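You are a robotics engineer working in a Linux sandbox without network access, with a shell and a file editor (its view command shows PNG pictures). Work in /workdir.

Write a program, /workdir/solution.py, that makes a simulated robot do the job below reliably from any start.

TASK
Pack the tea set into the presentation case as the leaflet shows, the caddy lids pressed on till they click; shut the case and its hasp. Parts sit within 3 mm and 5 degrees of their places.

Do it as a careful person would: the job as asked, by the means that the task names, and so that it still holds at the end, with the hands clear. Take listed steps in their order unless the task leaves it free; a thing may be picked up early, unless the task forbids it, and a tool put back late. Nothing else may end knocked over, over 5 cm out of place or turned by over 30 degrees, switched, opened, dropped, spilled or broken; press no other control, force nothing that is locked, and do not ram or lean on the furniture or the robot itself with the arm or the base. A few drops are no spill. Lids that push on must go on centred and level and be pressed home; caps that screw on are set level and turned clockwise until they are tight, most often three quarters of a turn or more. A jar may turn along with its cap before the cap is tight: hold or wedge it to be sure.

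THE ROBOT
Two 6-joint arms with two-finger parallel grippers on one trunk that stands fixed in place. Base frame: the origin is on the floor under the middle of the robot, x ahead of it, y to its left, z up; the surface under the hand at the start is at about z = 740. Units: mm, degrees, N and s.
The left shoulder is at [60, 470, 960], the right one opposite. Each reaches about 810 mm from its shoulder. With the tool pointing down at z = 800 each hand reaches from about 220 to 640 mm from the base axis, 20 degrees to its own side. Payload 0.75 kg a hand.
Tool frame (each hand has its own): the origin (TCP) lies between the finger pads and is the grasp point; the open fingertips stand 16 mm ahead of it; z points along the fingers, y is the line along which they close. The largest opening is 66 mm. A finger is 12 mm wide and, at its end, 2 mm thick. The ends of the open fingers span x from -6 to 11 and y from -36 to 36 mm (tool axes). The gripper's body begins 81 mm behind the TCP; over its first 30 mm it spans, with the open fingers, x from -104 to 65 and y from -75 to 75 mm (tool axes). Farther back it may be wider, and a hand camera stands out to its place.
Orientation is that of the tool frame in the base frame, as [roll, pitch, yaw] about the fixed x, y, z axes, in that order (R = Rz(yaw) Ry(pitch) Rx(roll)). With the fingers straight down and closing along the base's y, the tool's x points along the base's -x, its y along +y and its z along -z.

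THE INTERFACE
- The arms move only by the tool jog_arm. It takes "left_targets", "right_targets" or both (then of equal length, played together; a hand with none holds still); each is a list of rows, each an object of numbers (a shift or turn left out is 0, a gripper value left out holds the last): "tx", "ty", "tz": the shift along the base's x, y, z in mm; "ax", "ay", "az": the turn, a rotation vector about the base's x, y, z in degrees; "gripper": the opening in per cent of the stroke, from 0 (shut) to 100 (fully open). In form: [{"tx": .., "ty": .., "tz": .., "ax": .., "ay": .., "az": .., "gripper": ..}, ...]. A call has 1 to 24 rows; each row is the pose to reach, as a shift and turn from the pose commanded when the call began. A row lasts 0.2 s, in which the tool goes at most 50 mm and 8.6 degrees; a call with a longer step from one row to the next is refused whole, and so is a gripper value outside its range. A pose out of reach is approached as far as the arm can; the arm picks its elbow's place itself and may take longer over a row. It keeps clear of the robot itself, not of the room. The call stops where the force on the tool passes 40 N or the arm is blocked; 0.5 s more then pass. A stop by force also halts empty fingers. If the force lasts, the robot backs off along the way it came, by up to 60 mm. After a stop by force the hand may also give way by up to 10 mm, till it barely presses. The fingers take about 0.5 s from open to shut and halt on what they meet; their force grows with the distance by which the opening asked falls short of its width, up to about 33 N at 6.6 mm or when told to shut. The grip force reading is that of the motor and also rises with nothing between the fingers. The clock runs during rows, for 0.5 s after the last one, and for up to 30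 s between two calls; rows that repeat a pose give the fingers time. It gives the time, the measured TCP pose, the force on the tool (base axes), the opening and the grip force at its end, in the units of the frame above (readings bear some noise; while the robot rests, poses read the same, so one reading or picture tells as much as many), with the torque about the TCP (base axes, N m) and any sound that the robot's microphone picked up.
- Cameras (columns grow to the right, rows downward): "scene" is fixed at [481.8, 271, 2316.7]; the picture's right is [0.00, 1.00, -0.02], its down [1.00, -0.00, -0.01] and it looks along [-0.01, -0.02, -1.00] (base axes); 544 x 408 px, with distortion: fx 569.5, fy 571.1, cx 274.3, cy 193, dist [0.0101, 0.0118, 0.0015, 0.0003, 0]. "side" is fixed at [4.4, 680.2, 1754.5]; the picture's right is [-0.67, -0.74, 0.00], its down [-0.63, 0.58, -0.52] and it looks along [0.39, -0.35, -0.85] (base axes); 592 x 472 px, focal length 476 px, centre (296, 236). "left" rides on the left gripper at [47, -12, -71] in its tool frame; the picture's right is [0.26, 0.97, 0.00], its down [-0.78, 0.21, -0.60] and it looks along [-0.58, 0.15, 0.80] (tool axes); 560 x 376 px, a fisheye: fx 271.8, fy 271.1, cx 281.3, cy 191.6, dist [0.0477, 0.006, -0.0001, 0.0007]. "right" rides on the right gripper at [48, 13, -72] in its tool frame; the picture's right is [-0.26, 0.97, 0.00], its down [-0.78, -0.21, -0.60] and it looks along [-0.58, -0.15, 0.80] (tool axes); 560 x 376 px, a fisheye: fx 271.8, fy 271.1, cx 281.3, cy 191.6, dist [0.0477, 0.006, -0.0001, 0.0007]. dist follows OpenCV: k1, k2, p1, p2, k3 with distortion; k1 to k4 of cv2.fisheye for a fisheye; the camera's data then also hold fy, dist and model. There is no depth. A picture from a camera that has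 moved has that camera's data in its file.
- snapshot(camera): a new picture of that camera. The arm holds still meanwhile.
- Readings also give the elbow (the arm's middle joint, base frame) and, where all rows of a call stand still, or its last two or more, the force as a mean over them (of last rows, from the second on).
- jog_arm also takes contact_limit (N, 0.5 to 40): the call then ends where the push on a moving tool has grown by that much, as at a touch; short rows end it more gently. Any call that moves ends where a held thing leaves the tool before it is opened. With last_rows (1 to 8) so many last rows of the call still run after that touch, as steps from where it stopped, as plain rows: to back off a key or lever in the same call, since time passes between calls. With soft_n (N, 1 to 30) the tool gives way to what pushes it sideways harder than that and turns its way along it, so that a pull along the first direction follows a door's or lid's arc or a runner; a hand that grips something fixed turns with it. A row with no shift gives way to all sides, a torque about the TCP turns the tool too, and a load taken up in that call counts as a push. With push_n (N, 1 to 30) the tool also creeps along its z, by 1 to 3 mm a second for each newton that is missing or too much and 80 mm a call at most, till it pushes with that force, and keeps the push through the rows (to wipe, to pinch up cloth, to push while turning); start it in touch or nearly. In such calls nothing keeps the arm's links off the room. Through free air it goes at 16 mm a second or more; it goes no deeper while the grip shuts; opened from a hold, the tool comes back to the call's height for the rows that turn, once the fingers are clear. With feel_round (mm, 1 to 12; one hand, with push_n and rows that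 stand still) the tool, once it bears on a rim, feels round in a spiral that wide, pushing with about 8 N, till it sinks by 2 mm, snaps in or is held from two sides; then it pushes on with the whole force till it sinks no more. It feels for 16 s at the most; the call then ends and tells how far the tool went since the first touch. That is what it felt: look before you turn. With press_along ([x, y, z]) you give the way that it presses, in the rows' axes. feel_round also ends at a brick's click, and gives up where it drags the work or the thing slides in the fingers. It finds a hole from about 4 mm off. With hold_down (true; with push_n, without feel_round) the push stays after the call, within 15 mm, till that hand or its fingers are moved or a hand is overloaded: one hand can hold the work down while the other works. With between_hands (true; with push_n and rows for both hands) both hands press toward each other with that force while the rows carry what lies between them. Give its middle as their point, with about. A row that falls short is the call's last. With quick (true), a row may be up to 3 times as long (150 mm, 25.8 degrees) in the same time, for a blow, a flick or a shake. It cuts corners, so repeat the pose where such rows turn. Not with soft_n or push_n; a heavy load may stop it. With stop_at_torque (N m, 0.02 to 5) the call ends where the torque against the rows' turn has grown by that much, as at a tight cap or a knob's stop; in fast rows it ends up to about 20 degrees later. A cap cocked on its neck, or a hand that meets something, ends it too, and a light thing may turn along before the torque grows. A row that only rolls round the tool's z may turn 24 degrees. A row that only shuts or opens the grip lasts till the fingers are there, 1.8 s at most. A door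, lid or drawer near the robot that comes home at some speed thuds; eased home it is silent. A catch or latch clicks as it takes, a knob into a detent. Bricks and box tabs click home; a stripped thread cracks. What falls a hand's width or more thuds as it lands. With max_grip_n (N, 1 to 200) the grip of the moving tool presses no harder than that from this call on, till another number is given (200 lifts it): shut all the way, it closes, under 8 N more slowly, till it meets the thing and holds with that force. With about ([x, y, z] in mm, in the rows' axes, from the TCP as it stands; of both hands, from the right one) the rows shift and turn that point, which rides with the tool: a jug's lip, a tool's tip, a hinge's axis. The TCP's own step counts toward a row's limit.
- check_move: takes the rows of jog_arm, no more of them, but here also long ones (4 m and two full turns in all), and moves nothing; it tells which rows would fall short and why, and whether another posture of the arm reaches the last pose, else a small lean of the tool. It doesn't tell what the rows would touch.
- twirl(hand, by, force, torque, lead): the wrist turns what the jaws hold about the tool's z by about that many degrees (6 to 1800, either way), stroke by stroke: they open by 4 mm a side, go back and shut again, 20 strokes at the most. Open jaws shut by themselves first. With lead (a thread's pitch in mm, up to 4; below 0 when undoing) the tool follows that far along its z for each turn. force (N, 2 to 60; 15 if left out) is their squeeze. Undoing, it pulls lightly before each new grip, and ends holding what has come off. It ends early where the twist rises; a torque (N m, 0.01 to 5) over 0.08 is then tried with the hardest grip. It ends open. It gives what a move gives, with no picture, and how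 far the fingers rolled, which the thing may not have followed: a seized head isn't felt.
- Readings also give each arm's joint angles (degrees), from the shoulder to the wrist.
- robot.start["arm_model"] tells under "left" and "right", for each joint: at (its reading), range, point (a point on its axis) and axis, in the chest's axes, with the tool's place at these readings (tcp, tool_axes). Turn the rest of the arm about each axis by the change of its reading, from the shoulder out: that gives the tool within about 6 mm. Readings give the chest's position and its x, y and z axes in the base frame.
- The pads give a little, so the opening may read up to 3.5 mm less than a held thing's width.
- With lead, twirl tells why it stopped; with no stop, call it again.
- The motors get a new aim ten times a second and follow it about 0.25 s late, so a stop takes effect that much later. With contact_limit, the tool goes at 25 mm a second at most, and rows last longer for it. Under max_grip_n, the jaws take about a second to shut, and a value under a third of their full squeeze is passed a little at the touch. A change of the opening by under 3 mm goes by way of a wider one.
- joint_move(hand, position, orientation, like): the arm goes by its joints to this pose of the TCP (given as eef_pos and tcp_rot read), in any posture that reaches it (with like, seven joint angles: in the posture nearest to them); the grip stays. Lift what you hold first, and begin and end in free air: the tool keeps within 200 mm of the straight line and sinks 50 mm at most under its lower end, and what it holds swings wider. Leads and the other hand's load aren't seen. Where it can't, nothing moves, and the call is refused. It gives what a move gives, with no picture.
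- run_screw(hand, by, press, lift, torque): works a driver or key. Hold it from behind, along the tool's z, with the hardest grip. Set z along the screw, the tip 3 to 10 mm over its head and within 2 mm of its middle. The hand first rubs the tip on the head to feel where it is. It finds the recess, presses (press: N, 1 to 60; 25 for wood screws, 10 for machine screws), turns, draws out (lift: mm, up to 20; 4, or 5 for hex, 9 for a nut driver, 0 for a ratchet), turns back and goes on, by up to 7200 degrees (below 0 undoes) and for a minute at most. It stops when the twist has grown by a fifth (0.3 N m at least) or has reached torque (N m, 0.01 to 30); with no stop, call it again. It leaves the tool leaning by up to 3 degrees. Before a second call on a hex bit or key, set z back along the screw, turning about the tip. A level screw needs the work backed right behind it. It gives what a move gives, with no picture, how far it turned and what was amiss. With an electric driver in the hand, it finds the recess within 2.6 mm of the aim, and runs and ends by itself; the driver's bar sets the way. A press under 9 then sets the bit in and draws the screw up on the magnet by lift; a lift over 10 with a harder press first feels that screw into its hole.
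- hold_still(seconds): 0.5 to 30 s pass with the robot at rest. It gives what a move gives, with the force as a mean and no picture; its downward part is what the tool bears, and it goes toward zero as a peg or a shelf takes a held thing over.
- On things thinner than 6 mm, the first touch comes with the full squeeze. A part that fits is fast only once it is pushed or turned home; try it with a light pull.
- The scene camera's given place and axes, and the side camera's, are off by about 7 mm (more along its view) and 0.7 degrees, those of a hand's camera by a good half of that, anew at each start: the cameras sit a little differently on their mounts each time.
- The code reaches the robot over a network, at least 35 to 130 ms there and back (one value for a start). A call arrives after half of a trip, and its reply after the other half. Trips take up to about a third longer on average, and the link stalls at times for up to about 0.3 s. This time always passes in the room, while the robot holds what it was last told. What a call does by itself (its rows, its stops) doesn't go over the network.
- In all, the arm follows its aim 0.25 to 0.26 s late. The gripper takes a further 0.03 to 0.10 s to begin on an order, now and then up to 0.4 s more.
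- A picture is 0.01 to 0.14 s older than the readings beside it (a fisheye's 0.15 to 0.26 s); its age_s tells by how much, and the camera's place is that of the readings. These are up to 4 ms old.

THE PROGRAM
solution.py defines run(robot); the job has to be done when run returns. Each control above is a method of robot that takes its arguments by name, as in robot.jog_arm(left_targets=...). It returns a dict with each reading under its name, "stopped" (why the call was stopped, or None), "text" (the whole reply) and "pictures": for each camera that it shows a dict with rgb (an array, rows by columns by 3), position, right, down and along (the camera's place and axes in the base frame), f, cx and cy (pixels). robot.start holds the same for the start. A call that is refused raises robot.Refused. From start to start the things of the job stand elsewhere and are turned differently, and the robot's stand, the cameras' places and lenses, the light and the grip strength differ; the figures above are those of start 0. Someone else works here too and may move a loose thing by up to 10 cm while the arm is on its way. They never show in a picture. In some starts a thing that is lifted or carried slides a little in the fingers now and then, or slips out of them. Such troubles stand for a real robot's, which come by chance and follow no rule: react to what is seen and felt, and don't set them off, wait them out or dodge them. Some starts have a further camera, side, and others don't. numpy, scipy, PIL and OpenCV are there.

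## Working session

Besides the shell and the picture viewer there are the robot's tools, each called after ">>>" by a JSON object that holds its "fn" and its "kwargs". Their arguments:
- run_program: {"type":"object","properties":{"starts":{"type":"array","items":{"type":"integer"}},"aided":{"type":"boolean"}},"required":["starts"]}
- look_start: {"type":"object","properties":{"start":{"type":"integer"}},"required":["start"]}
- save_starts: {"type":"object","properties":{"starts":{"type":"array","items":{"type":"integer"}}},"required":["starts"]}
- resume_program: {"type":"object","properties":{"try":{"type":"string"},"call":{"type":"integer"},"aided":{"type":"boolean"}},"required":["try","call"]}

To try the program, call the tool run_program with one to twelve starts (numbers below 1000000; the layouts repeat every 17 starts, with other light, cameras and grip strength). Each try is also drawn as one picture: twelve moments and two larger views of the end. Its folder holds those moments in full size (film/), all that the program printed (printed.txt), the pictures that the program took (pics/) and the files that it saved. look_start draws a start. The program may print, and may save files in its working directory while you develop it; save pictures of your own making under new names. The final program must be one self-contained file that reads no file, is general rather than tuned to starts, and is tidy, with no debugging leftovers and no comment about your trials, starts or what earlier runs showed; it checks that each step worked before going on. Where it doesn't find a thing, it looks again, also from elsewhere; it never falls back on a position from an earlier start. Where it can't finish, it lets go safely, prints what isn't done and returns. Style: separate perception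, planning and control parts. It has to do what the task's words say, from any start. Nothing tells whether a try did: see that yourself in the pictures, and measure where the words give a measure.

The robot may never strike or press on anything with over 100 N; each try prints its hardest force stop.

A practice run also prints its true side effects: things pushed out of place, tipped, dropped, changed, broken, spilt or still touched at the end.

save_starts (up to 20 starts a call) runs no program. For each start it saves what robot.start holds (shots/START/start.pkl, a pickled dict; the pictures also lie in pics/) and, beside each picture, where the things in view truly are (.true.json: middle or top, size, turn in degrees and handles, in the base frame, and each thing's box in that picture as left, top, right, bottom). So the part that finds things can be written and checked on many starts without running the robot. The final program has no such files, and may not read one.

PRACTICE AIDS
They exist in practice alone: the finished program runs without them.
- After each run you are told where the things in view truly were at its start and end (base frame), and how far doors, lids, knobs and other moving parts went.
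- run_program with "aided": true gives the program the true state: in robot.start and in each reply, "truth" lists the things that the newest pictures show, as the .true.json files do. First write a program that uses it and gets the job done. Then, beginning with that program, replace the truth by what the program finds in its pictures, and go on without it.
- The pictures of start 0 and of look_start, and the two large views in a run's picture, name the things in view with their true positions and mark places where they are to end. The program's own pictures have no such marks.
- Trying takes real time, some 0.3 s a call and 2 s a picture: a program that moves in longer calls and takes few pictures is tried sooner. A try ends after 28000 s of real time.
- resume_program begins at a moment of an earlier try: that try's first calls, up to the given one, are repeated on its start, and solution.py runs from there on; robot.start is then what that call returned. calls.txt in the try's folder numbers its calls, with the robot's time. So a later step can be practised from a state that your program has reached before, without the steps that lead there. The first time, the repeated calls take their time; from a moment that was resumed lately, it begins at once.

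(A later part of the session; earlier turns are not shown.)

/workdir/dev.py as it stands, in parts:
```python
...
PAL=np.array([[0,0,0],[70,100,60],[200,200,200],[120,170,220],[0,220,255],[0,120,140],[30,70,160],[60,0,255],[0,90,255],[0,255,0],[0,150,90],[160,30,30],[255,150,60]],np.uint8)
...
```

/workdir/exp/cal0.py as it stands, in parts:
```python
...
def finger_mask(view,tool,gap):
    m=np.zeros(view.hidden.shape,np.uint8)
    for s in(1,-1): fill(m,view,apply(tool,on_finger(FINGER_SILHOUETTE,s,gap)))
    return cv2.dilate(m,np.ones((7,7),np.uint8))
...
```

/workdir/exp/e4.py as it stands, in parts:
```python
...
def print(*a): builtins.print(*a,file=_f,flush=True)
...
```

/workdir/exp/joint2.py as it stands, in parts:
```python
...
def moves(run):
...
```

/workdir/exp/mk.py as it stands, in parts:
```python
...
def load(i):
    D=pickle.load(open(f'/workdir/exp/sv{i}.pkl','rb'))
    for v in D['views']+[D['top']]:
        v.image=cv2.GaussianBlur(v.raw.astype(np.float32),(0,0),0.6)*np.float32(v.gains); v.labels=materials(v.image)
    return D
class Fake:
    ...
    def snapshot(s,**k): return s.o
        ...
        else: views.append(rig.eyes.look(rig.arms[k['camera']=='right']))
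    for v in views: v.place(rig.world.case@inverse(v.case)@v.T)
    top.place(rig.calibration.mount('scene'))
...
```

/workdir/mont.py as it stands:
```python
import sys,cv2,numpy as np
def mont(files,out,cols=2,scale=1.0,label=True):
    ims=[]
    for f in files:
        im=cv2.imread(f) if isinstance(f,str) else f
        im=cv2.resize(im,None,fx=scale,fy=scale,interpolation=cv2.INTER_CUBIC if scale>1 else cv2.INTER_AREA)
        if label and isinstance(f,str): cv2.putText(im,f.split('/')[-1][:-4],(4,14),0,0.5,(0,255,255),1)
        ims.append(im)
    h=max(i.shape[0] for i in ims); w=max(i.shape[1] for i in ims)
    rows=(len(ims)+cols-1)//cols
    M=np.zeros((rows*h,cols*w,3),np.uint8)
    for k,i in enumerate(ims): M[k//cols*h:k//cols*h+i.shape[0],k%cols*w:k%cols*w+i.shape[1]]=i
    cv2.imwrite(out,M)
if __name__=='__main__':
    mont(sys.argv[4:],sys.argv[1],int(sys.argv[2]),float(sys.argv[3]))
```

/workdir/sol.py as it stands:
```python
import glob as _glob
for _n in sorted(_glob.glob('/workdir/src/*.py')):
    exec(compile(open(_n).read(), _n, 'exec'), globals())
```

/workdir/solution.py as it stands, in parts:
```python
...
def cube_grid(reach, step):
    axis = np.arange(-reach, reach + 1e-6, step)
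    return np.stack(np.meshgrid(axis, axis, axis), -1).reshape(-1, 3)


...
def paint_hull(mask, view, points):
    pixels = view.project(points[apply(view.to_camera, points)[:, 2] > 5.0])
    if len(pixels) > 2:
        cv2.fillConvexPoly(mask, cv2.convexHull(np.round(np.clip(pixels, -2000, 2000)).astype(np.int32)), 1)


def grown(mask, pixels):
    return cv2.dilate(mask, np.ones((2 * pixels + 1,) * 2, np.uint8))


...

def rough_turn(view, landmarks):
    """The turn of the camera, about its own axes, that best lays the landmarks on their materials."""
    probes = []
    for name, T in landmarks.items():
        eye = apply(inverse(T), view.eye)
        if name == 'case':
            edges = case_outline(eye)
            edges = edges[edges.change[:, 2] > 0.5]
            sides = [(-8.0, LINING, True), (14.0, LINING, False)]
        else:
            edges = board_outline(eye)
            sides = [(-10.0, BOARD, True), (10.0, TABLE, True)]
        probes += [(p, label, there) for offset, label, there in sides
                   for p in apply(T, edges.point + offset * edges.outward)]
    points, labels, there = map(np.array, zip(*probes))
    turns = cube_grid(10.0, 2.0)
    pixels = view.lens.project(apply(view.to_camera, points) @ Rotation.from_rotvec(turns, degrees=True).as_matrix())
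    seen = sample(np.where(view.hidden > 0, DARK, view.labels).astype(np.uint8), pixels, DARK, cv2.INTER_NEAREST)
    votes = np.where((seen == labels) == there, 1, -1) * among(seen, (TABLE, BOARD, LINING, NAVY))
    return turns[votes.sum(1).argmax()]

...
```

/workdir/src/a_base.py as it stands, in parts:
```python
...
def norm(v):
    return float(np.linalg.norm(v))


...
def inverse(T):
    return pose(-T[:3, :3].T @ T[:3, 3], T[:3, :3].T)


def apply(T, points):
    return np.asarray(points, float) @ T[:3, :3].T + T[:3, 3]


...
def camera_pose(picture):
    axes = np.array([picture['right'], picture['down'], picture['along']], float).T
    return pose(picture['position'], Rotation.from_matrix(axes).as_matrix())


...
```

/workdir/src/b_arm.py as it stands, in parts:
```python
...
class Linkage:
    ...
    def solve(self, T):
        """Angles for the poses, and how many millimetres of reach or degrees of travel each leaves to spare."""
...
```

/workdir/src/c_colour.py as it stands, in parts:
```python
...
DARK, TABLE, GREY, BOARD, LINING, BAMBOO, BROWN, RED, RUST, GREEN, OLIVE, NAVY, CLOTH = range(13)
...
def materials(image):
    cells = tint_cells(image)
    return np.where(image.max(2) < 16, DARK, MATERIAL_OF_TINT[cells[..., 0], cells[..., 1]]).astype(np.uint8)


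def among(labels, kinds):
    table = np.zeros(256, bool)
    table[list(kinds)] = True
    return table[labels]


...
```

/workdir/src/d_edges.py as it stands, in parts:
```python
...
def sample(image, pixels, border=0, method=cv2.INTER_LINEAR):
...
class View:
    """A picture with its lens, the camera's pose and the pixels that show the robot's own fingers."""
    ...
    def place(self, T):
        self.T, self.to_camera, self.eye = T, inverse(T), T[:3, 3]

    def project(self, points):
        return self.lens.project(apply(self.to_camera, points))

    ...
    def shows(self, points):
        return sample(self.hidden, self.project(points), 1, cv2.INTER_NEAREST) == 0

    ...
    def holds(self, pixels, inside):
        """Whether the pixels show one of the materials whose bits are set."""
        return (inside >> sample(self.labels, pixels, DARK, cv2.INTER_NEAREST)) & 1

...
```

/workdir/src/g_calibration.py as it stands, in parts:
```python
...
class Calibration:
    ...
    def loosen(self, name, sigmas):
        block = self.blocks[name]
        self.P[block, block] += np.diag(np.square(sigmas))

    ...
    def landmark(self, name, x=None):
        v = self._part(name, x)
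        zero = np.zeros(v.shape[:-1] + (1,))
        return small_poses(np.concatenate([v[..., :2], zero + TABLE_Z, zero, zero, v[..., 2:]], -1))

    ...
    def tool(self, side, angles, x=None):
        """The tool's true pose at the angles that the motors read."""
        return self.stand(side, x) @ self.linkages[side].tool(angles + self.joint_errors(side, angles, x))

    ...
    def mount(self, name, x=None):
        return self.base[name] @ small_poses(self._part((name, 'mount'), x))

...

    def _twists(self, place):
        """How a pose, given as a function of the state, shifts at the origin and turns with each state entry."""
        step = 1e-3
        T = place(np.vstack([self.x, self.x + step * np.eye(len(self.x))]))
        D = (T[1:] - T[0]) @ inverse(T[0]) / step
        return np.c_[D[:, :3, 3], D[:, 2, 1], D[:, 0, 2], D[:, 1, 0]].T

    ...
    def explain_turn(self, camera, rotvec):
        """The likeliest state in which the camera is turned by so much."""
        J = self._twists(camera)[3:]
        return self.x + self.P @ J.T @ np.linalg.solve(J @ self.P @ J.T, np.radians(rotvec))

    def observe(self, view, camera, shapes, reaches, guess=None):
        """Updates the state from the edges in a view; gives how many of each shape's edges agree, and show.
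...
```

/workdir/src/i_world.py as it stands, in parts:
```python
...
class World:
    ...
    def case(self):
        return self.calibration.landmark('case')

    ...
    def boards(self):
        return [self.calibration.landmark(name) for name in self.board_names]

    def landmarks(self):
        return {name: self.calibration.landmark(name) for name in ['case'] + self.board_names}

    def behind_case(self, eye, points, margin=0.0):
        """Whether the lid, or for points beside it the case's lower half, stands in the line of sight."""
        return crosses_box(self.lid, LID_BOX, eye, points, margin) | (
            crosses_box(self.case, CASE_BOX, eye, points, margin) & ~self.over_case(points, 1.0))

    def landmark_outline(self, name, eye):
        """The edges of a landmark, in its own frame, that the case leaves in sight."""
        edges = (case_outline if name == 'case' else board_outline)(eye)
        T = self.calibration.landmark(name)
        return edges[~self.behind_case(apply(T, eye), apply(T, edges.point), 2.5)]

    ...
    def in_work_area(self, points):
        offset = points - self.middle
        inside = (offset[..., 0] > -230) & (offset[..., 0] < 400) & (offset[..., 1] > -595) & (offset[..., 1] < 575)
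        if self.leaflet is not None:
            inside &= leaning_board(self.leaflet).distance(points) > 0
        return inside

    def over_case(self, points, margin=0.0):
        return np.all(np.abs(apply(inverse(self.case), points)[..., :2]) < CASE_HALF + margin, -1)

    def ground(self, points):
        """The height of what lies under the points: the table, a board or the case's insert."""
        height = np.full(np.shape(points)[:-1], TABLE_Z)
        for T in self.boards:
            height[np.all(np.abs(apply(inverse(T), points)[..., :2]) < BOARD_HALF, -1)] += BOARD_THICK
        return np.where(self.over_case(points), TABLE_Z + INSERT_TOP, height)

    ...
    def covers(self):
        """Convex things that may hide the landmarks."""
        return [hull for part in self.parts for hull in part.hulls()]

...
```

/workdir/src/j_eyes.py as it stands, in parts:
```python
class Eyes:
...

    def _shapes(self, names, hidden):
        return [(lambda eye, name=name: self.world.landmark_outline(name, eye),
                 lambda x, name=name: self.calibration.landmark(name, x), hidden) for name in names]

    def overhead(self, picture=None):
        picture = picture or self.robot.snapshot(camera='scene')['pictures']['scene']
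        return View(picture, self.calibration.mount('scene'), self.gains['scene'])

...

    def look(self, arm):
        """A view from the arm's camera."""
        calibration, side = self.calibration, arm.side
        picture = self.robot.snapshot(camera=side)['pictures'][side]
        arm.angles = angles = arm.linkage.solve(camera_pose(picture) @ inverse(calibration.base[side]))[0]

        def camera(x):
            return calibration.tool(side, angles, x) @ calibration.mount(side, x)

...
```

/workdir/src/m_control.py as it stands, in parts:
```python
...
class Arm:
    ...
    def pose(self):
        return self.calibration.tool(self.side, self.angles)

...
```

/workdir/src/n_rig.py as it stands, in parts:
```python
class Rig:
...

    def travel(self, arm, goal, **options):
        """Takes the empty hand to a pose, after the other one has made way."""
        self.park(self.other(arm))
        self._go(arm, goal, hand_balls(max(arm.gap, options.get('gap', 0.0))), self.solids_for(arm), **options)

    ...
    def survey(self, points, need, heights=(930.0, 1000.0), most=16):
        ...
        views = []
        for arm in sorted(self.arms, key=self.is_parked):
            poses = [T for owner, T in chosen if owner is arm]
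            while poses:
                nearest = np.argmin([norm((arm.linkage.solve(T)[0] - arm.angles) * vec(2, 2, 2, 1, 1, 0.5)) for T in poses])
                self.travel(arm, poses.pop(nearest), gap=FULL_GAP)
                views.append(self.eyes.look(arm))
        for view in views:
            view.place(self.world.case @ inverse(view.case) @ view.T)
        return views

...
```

View /workdir/v/a.png

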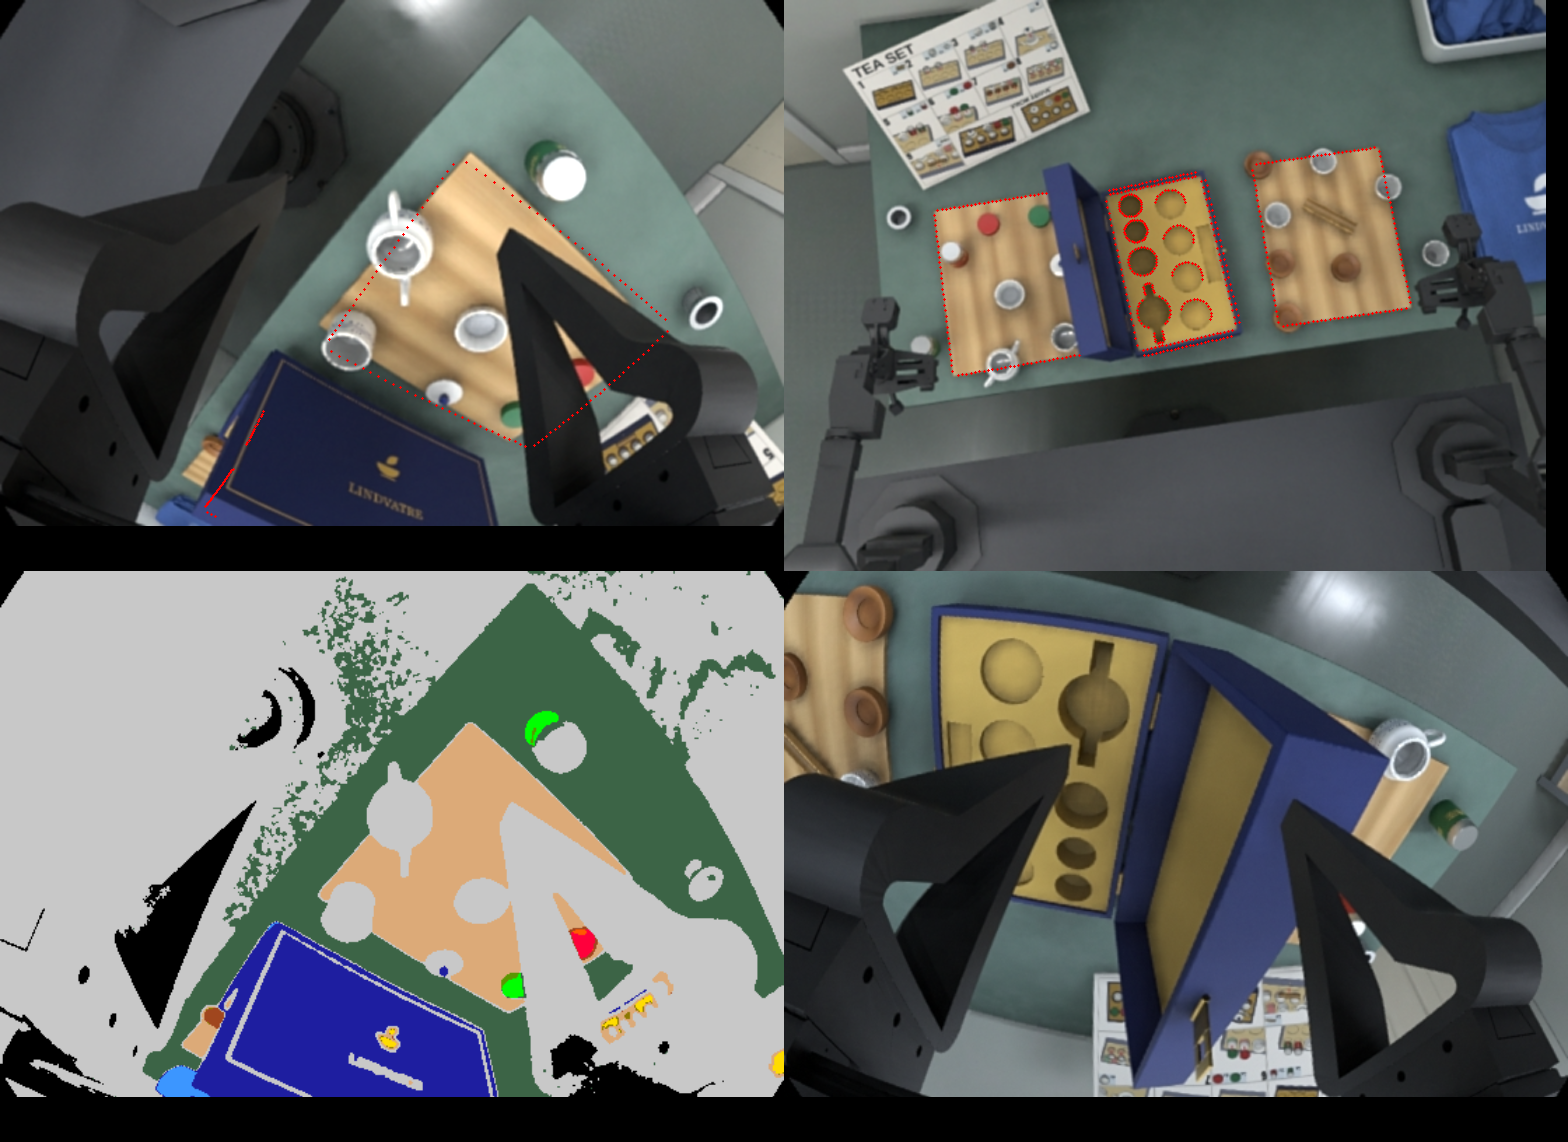

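```bash
cd /workdir && cat > ed.py <<'E'
def sub(f,a,b):
    f='/workdir/'+f; s=open(f).read(); assert s.count(a)==1,(f,a,s.count(a)); open(f,'w').write(s.replace(a,b))
def cut(f,a,b,new=''):
    "replace from marker a up to (not including) marker b (None: end of file)"
    f='/workdir/'+f; s=open(f).read(); assert s.count(a)==1,(f,a,s.count(a)); i=s.index(a); j=len(s) if b is None else s.index(b,i+1); open(f,'w').write(s[:i]+new+s[j:])
def add(f,t): open('/workdir/'+f,'a').write(t)
E
./py - <<'E'
from ed import *
cut('src/h_eyes.py','def rough_turn',None,'''def rough_turns(view, world):
    """The turns of the camera, about its own axes, that best lay the landmarks on their materials."""
    probes = []
    for name, T in world.landmarks().items():
        edges = world.landmark_outline(name, apply(inverse(T), view.eye))
        sides = [(-10.0, BOARD, True), (10.0, TABLE, True)]
        if name == 'case':
            edges, sides = edges[edges.change[:, 2] > 0.5], [(-8.0, LINING, True), (14.0, LINING, False)]
        probes += [(p, label, there) for offset, label, there in sides
                   for p in apply(T, edges.point + offset * edges.outward)]
    points, labels, there = map(np.array, zip(*probes))
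    turns = cube_grid(10.0, 2.0)
    pixels = view.lens.project(apply(view.to_camera, points) @ Rotation.from_rotvec(turns, degrees=True).as_matrix())
    seen = sample(np.where(view.hidden > 0, DARK, view.labels).astype(np.uint8), pixels, DARK, cv2.INTER_NEAREST)
    votes = np.sum(np.where((seen == labels) == there, 1.0, -1.0) * among(seen, (TABLE, BOARD, LINING, NAVY)), 1)
    for _ in range(4):
        best = turns[votes.argmax()]
        votes[np.linalg.norm(turns - best, axis=1) < 3.0] = -np.inf
        yield best
''')
cut('src/j_eyes.py','    def look',None,'''    def look(self, arm, load=None):
        """A view from the arm's camera; load is a part that the hand holds."""
        calibration, side = self.calibration, arm.side
        picture = self.robot.snapshot(camera=side)['pictures'][side]
        arm.angles = arm.linkage.solve(camera_pose(picture) @ inverse(calibration.base[side]))[0]
        view = View(picture, arm.pose @ calibration.mount(side), self.gains[side])
        view.side, view.angles = side, arm.angles
        view.hidden |= finger_mask(view, arm.pose, arm.gap)
        self.locate(view)
        return view

    def locate(self, view):
        """Places a hand's view by the landmarks and learns from it, unless they are not where they should be.

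        Afterwards view.astray names the landmarks that were not, and view.anchor is the case's pose.
        """
        calibration, world = self.calibration, self.world

        def camera(x):
            return calibration.tool(view.side, view.angles, x) @ calibration.mount(view.side, x)

        view.place(camera(calibration.x))
        covered = np.zeros_like(view.hidden)
        for points in world.covers():
            paint_hull(covered, view, points)
        covered = grown(covered, 4) | view.hidden
        names, doubt = [], 0.0
        for name, T in world.landmarks().items():
            points = apply(T, world.landmark_outline(name, apply(inverse(T), view.eye)).point)
            points = points[sample(covered, view.project(points), 1, cv2.INTER_NEAREST) == 0]
            if len(points) >= 6:
                names.append(name)
                doubt = max(doubt, calibration.doubt(view, camera, self._place(name), points[::4]))
        guesses = [None] if names else []
        if doubt > 12.0:
            guesses = [calibration.explain_turn(camera, view.T[:3, :3] @ rotvec)
                       for rotvec in rough_turns(view, world)] + guesses
        reaches = [reach for reach in (20, 14, 10, 7) if reach < 3 * doubt] + [5, 3, 2, 2]
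        view.astray, view.support, before = [], {}, calibration.state()
        for guess in guesses:
            view.support = dict(zip(names, calibration.observe(view, camera, self._shapes(names, covered), reaches, guess)))
            view.astray = [name for name, (agreeing, visible) in view.support.items() if agreeing < 0.5 * visible - 8]
            if not view.astray:
                break
            calibration.restore(before)
            view.place(camera(calibration.x))
        view.anchor = world.case

    def relocate(self, view):
        """Places an earlier view anew, by what has been learnt since."""
        before = self.calibration.state()
        self.calibration.forget_slack(view.side, 0.0)
        self.locate(view)
        self.calibration.restore(before)
        view.place(self.world.case @ inverse(view.anchor) @ view.T)
''')
cut('src/j_eyes.py','    def _shapes','    def overhead','''    def _place(self, name):
        return lambda x: self.calibration.landmark(name, x)

    def _shapes(self, names, hidden):
        return [(lambda eye, name=name: self.world.landmark_outline(name, eye), self._place(name), hidden)
                for name in names]

''')
cut('src/g_calibration.py','    def travel','    def _twists','''    def state(self):
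        return self.x.copy(), self.P.copy()

    def restore(self, state):
        self.x, self.P = (array.copy() for array in state)

    def forget_slack(self, side, keep):
        block = self.blocks[side, 'slack']
        self.x[block] *= keep
        self.P[block] *= keep
        self.P[:, block] *= keep
        self.loosen((side, 'slack'), self.SLACK * math.sqrt(1 - keep ** 2))

    def travel(self, side, angles):
        """The part of a joint's error that the model leaves out is forgotten as the arm moves."""
        self.forget_slack(side, 0.9 * math.exp(-norm(angles - self.last_angles[side]) / self.SLACK_TRAVEL))
        self.last_angles[side] = angles

''')
sub('src/n_rig.py','view.place(self.world.case @ inverse(view.case) @ view.T)','self.eyes.relocate(view)')
sub('exp/mk.py','for v in views: v.place(rig.world.case@inverse(v.case)@v.T)','''a=[v.astray for v in views if v.astray]
    for v in views: rig.eyes.relocate(v)
    if a: print('astray',a)''')
E
time ./py exp/mk.py
```

```text
0 12 299/312 149/165 82/94 59/70 38/45 90/106 242/262 64/75 49/56 142/156 30/31 165/170
1 12 94/111 438/478 116/123 66/75 46/51 21/22 320/343 36/42 283/302 334/368 146/156 171/190
2 12 145/187 173/199 67/85 60/76 21/27 20/27 71/79 286/295 95/107 377/414 56/57 49/50
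3 14 126/142 169/190 73/78 68/75 29/35 82/89 453/519 235/261 59/66 - 59/69 80/86 239/255 237/262
4 13 210/234 146/170 236/270 165/177 64/74 98/109 441/479 307/325 117/131 70/73 20/21 40/41 94/98
5 13 65/71 108/121 69/81 52/55 42/51 13/14 - 409/445 71/82 36/42 69/86 205/226 262/302
6 13 84/114 175/211 96/124 56/77 24/37 222/250 83/102 68/84 57/65 86/97 31/37 57/77 43/51
7 11 76/89 89/102 68/73 141/157 65/73 62/74 34/35 78/88 278/302 218/237 66/69
8 12 89/114 221/275 194/229 71/83 136/145 370/414 82/100 119/135 73/93 99/112 37/44 48/49
9 15 85/97 77/94 236/264 55/66 57/67 77/82 134/153 72/82 176/191 350/386 240/256 45/61 74/79 38/39 67/69
10 12 90/100 218/235 51/61 87/97 73/84 119/123 105/129 222/252 94/109 237/270 206/233 367/399
11 13 112/125 96/115 287/306 46/59 - 169/182 213/232 193/244 90/97 86/94 60/70 38/42 36/43
12 12 99/128 54/72 82/101 60/73 57/61 64/73 39/40 97/112 98/128 263/300 183/216 75/96
13 15 147/161 271/291 260/279 254/286 53/65 - - 70/73 48/58 469/532 232/252 261/295 - 39/48 151/159
14 14 91/104 213/219 185/203 57/66 167/175 182/187 92/99 172/175 214/222 46/52 99/107 214/222 66/67 -
15 11 80/101 81/98 63/72 46/58 32/38 165/191 408/456 181/211 201/226 138/162 190/207
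16 12 85/107 115/129 280/337 179/201 92/106 408/447 107/113 49/50 27/28 8/9 13/18 58/69
real	2m1.370s
user	1m37.521s
sys	0m19.482s
```

```bash
cd /workdir && cat > exp/t.py <<'E'
from mk import *
from mont import mont
ims=[]
for i in map(int,sys.argv[1:]):
    D=load(i); W=D['world']
    P=W.middle+np.stack(np.meshgrid(np.arange(-240,400,3.),np.arange(-600,580,3.),[0.],indexing='ij'),-1)[:,:,0]
    P[...,2]=W.ground(P)+7; flat=P.reshape(-1,3)
    votes=np.zeros((len(flat),13))
    for v in D['views']:
        lab=sample(v.labels,v.project(flat),DARK,cv2.INTER_NEAREST)
        d=flat-v.eye; dist=np.linalg.norm(d,axis=1)
        w=np.clip(330/dist,0,1)**2*(dist<520)*v.shows(flat)*~W.behind_case(v.eye,flat,4)
        votes[np.arange(len(flat)),lab]+=w
    tot=votes.sum(1); bg=votes[:,TABLE]+votes[:,BOARD]
    fg=votes.copy(); fg[:,[TABLE,BOARD]]=0
    lab=np.where(bg>0.25*tot,np.where(votes[:,TABLE]>votes[:,BOARD],TABLE,BOARD),fg.argmax(1))
    im=PAL[lab]//np.where(W.in_work_area(flat)&~W.over_case(flat),1,2)[:,None].astype(np.uint8)
    ims.append(im.reshape(P.shape)[::-1,::-1].copy())
mont(ims,'v/a.png',2,2)
E
./py exp/t.py 0 1 2 5 7 12
```

```text
(no output)
```

View /workdir/v/a.png

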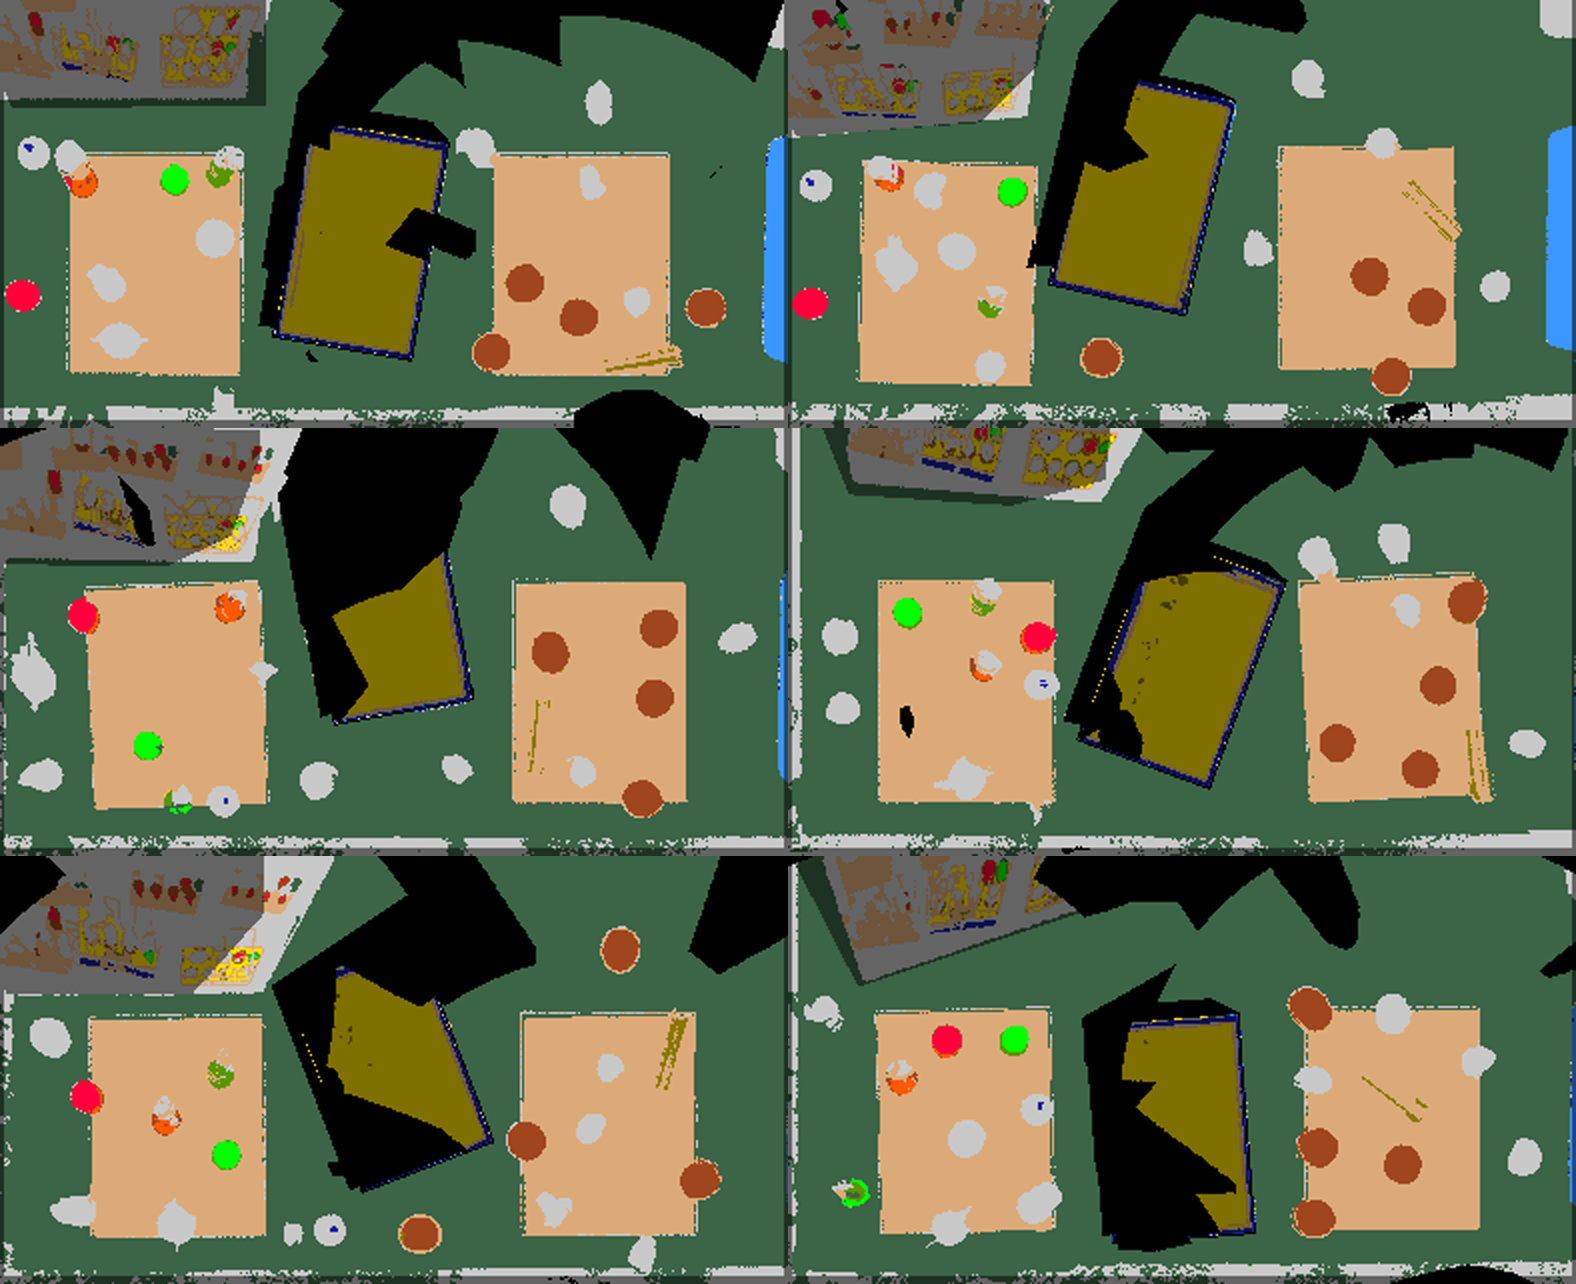

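```bash
cd /workdir && cat > exp/t.py <<'E'
from mk import *
from mont import mont
ims=[]
for i in range(17):
    D=load(i); W=D['world']
    P=W.boards[1][:3,3]+np.stack(np.meshgrid(np.arange(-220,260,2.),np.arange(-260,260,2.),[0.],indexing='ij'),-1)[:,:,0]
    P[...,2]=W.ground(P)+6; flat=P.reshape(-1,3)
    tot=np.zeros(len(flat))+1e-3; acc=np.zeros((len(flat),2))
    for v in D['views']:
        c=np.log(sample(v.image,v.project(flat))+3); lab=sample(v.labels,v.project(flat),DARK,cv2.INTER_NEAREST)
        d=flat-v.eye; dist=np.linalg.norm(d,axis=1)
        w=np.clip(330/dist,0,1)**2*(dist<520)*v.shows(flat)*~W.behind_case(v.eye,flat,4)
        y=(c[:,1]-c[:,2])*among(lab,(BOARD,BAMBOO,LINING))
        acc[:,0]+=w*y; tot+=w
    m=(acc[:,0]/tot).reshape(P.shape[:2])
    ims.append(cv2.applyColorMap(np.uint8(np.clip((m-.2)/.4,0,1)*255),cv2.COLORMAP_TURBO)[::-1,::-1].copy())
mont(ims,'v/a.png',6,1)
E
./py exp/t.py
```

```text
(no output)
```

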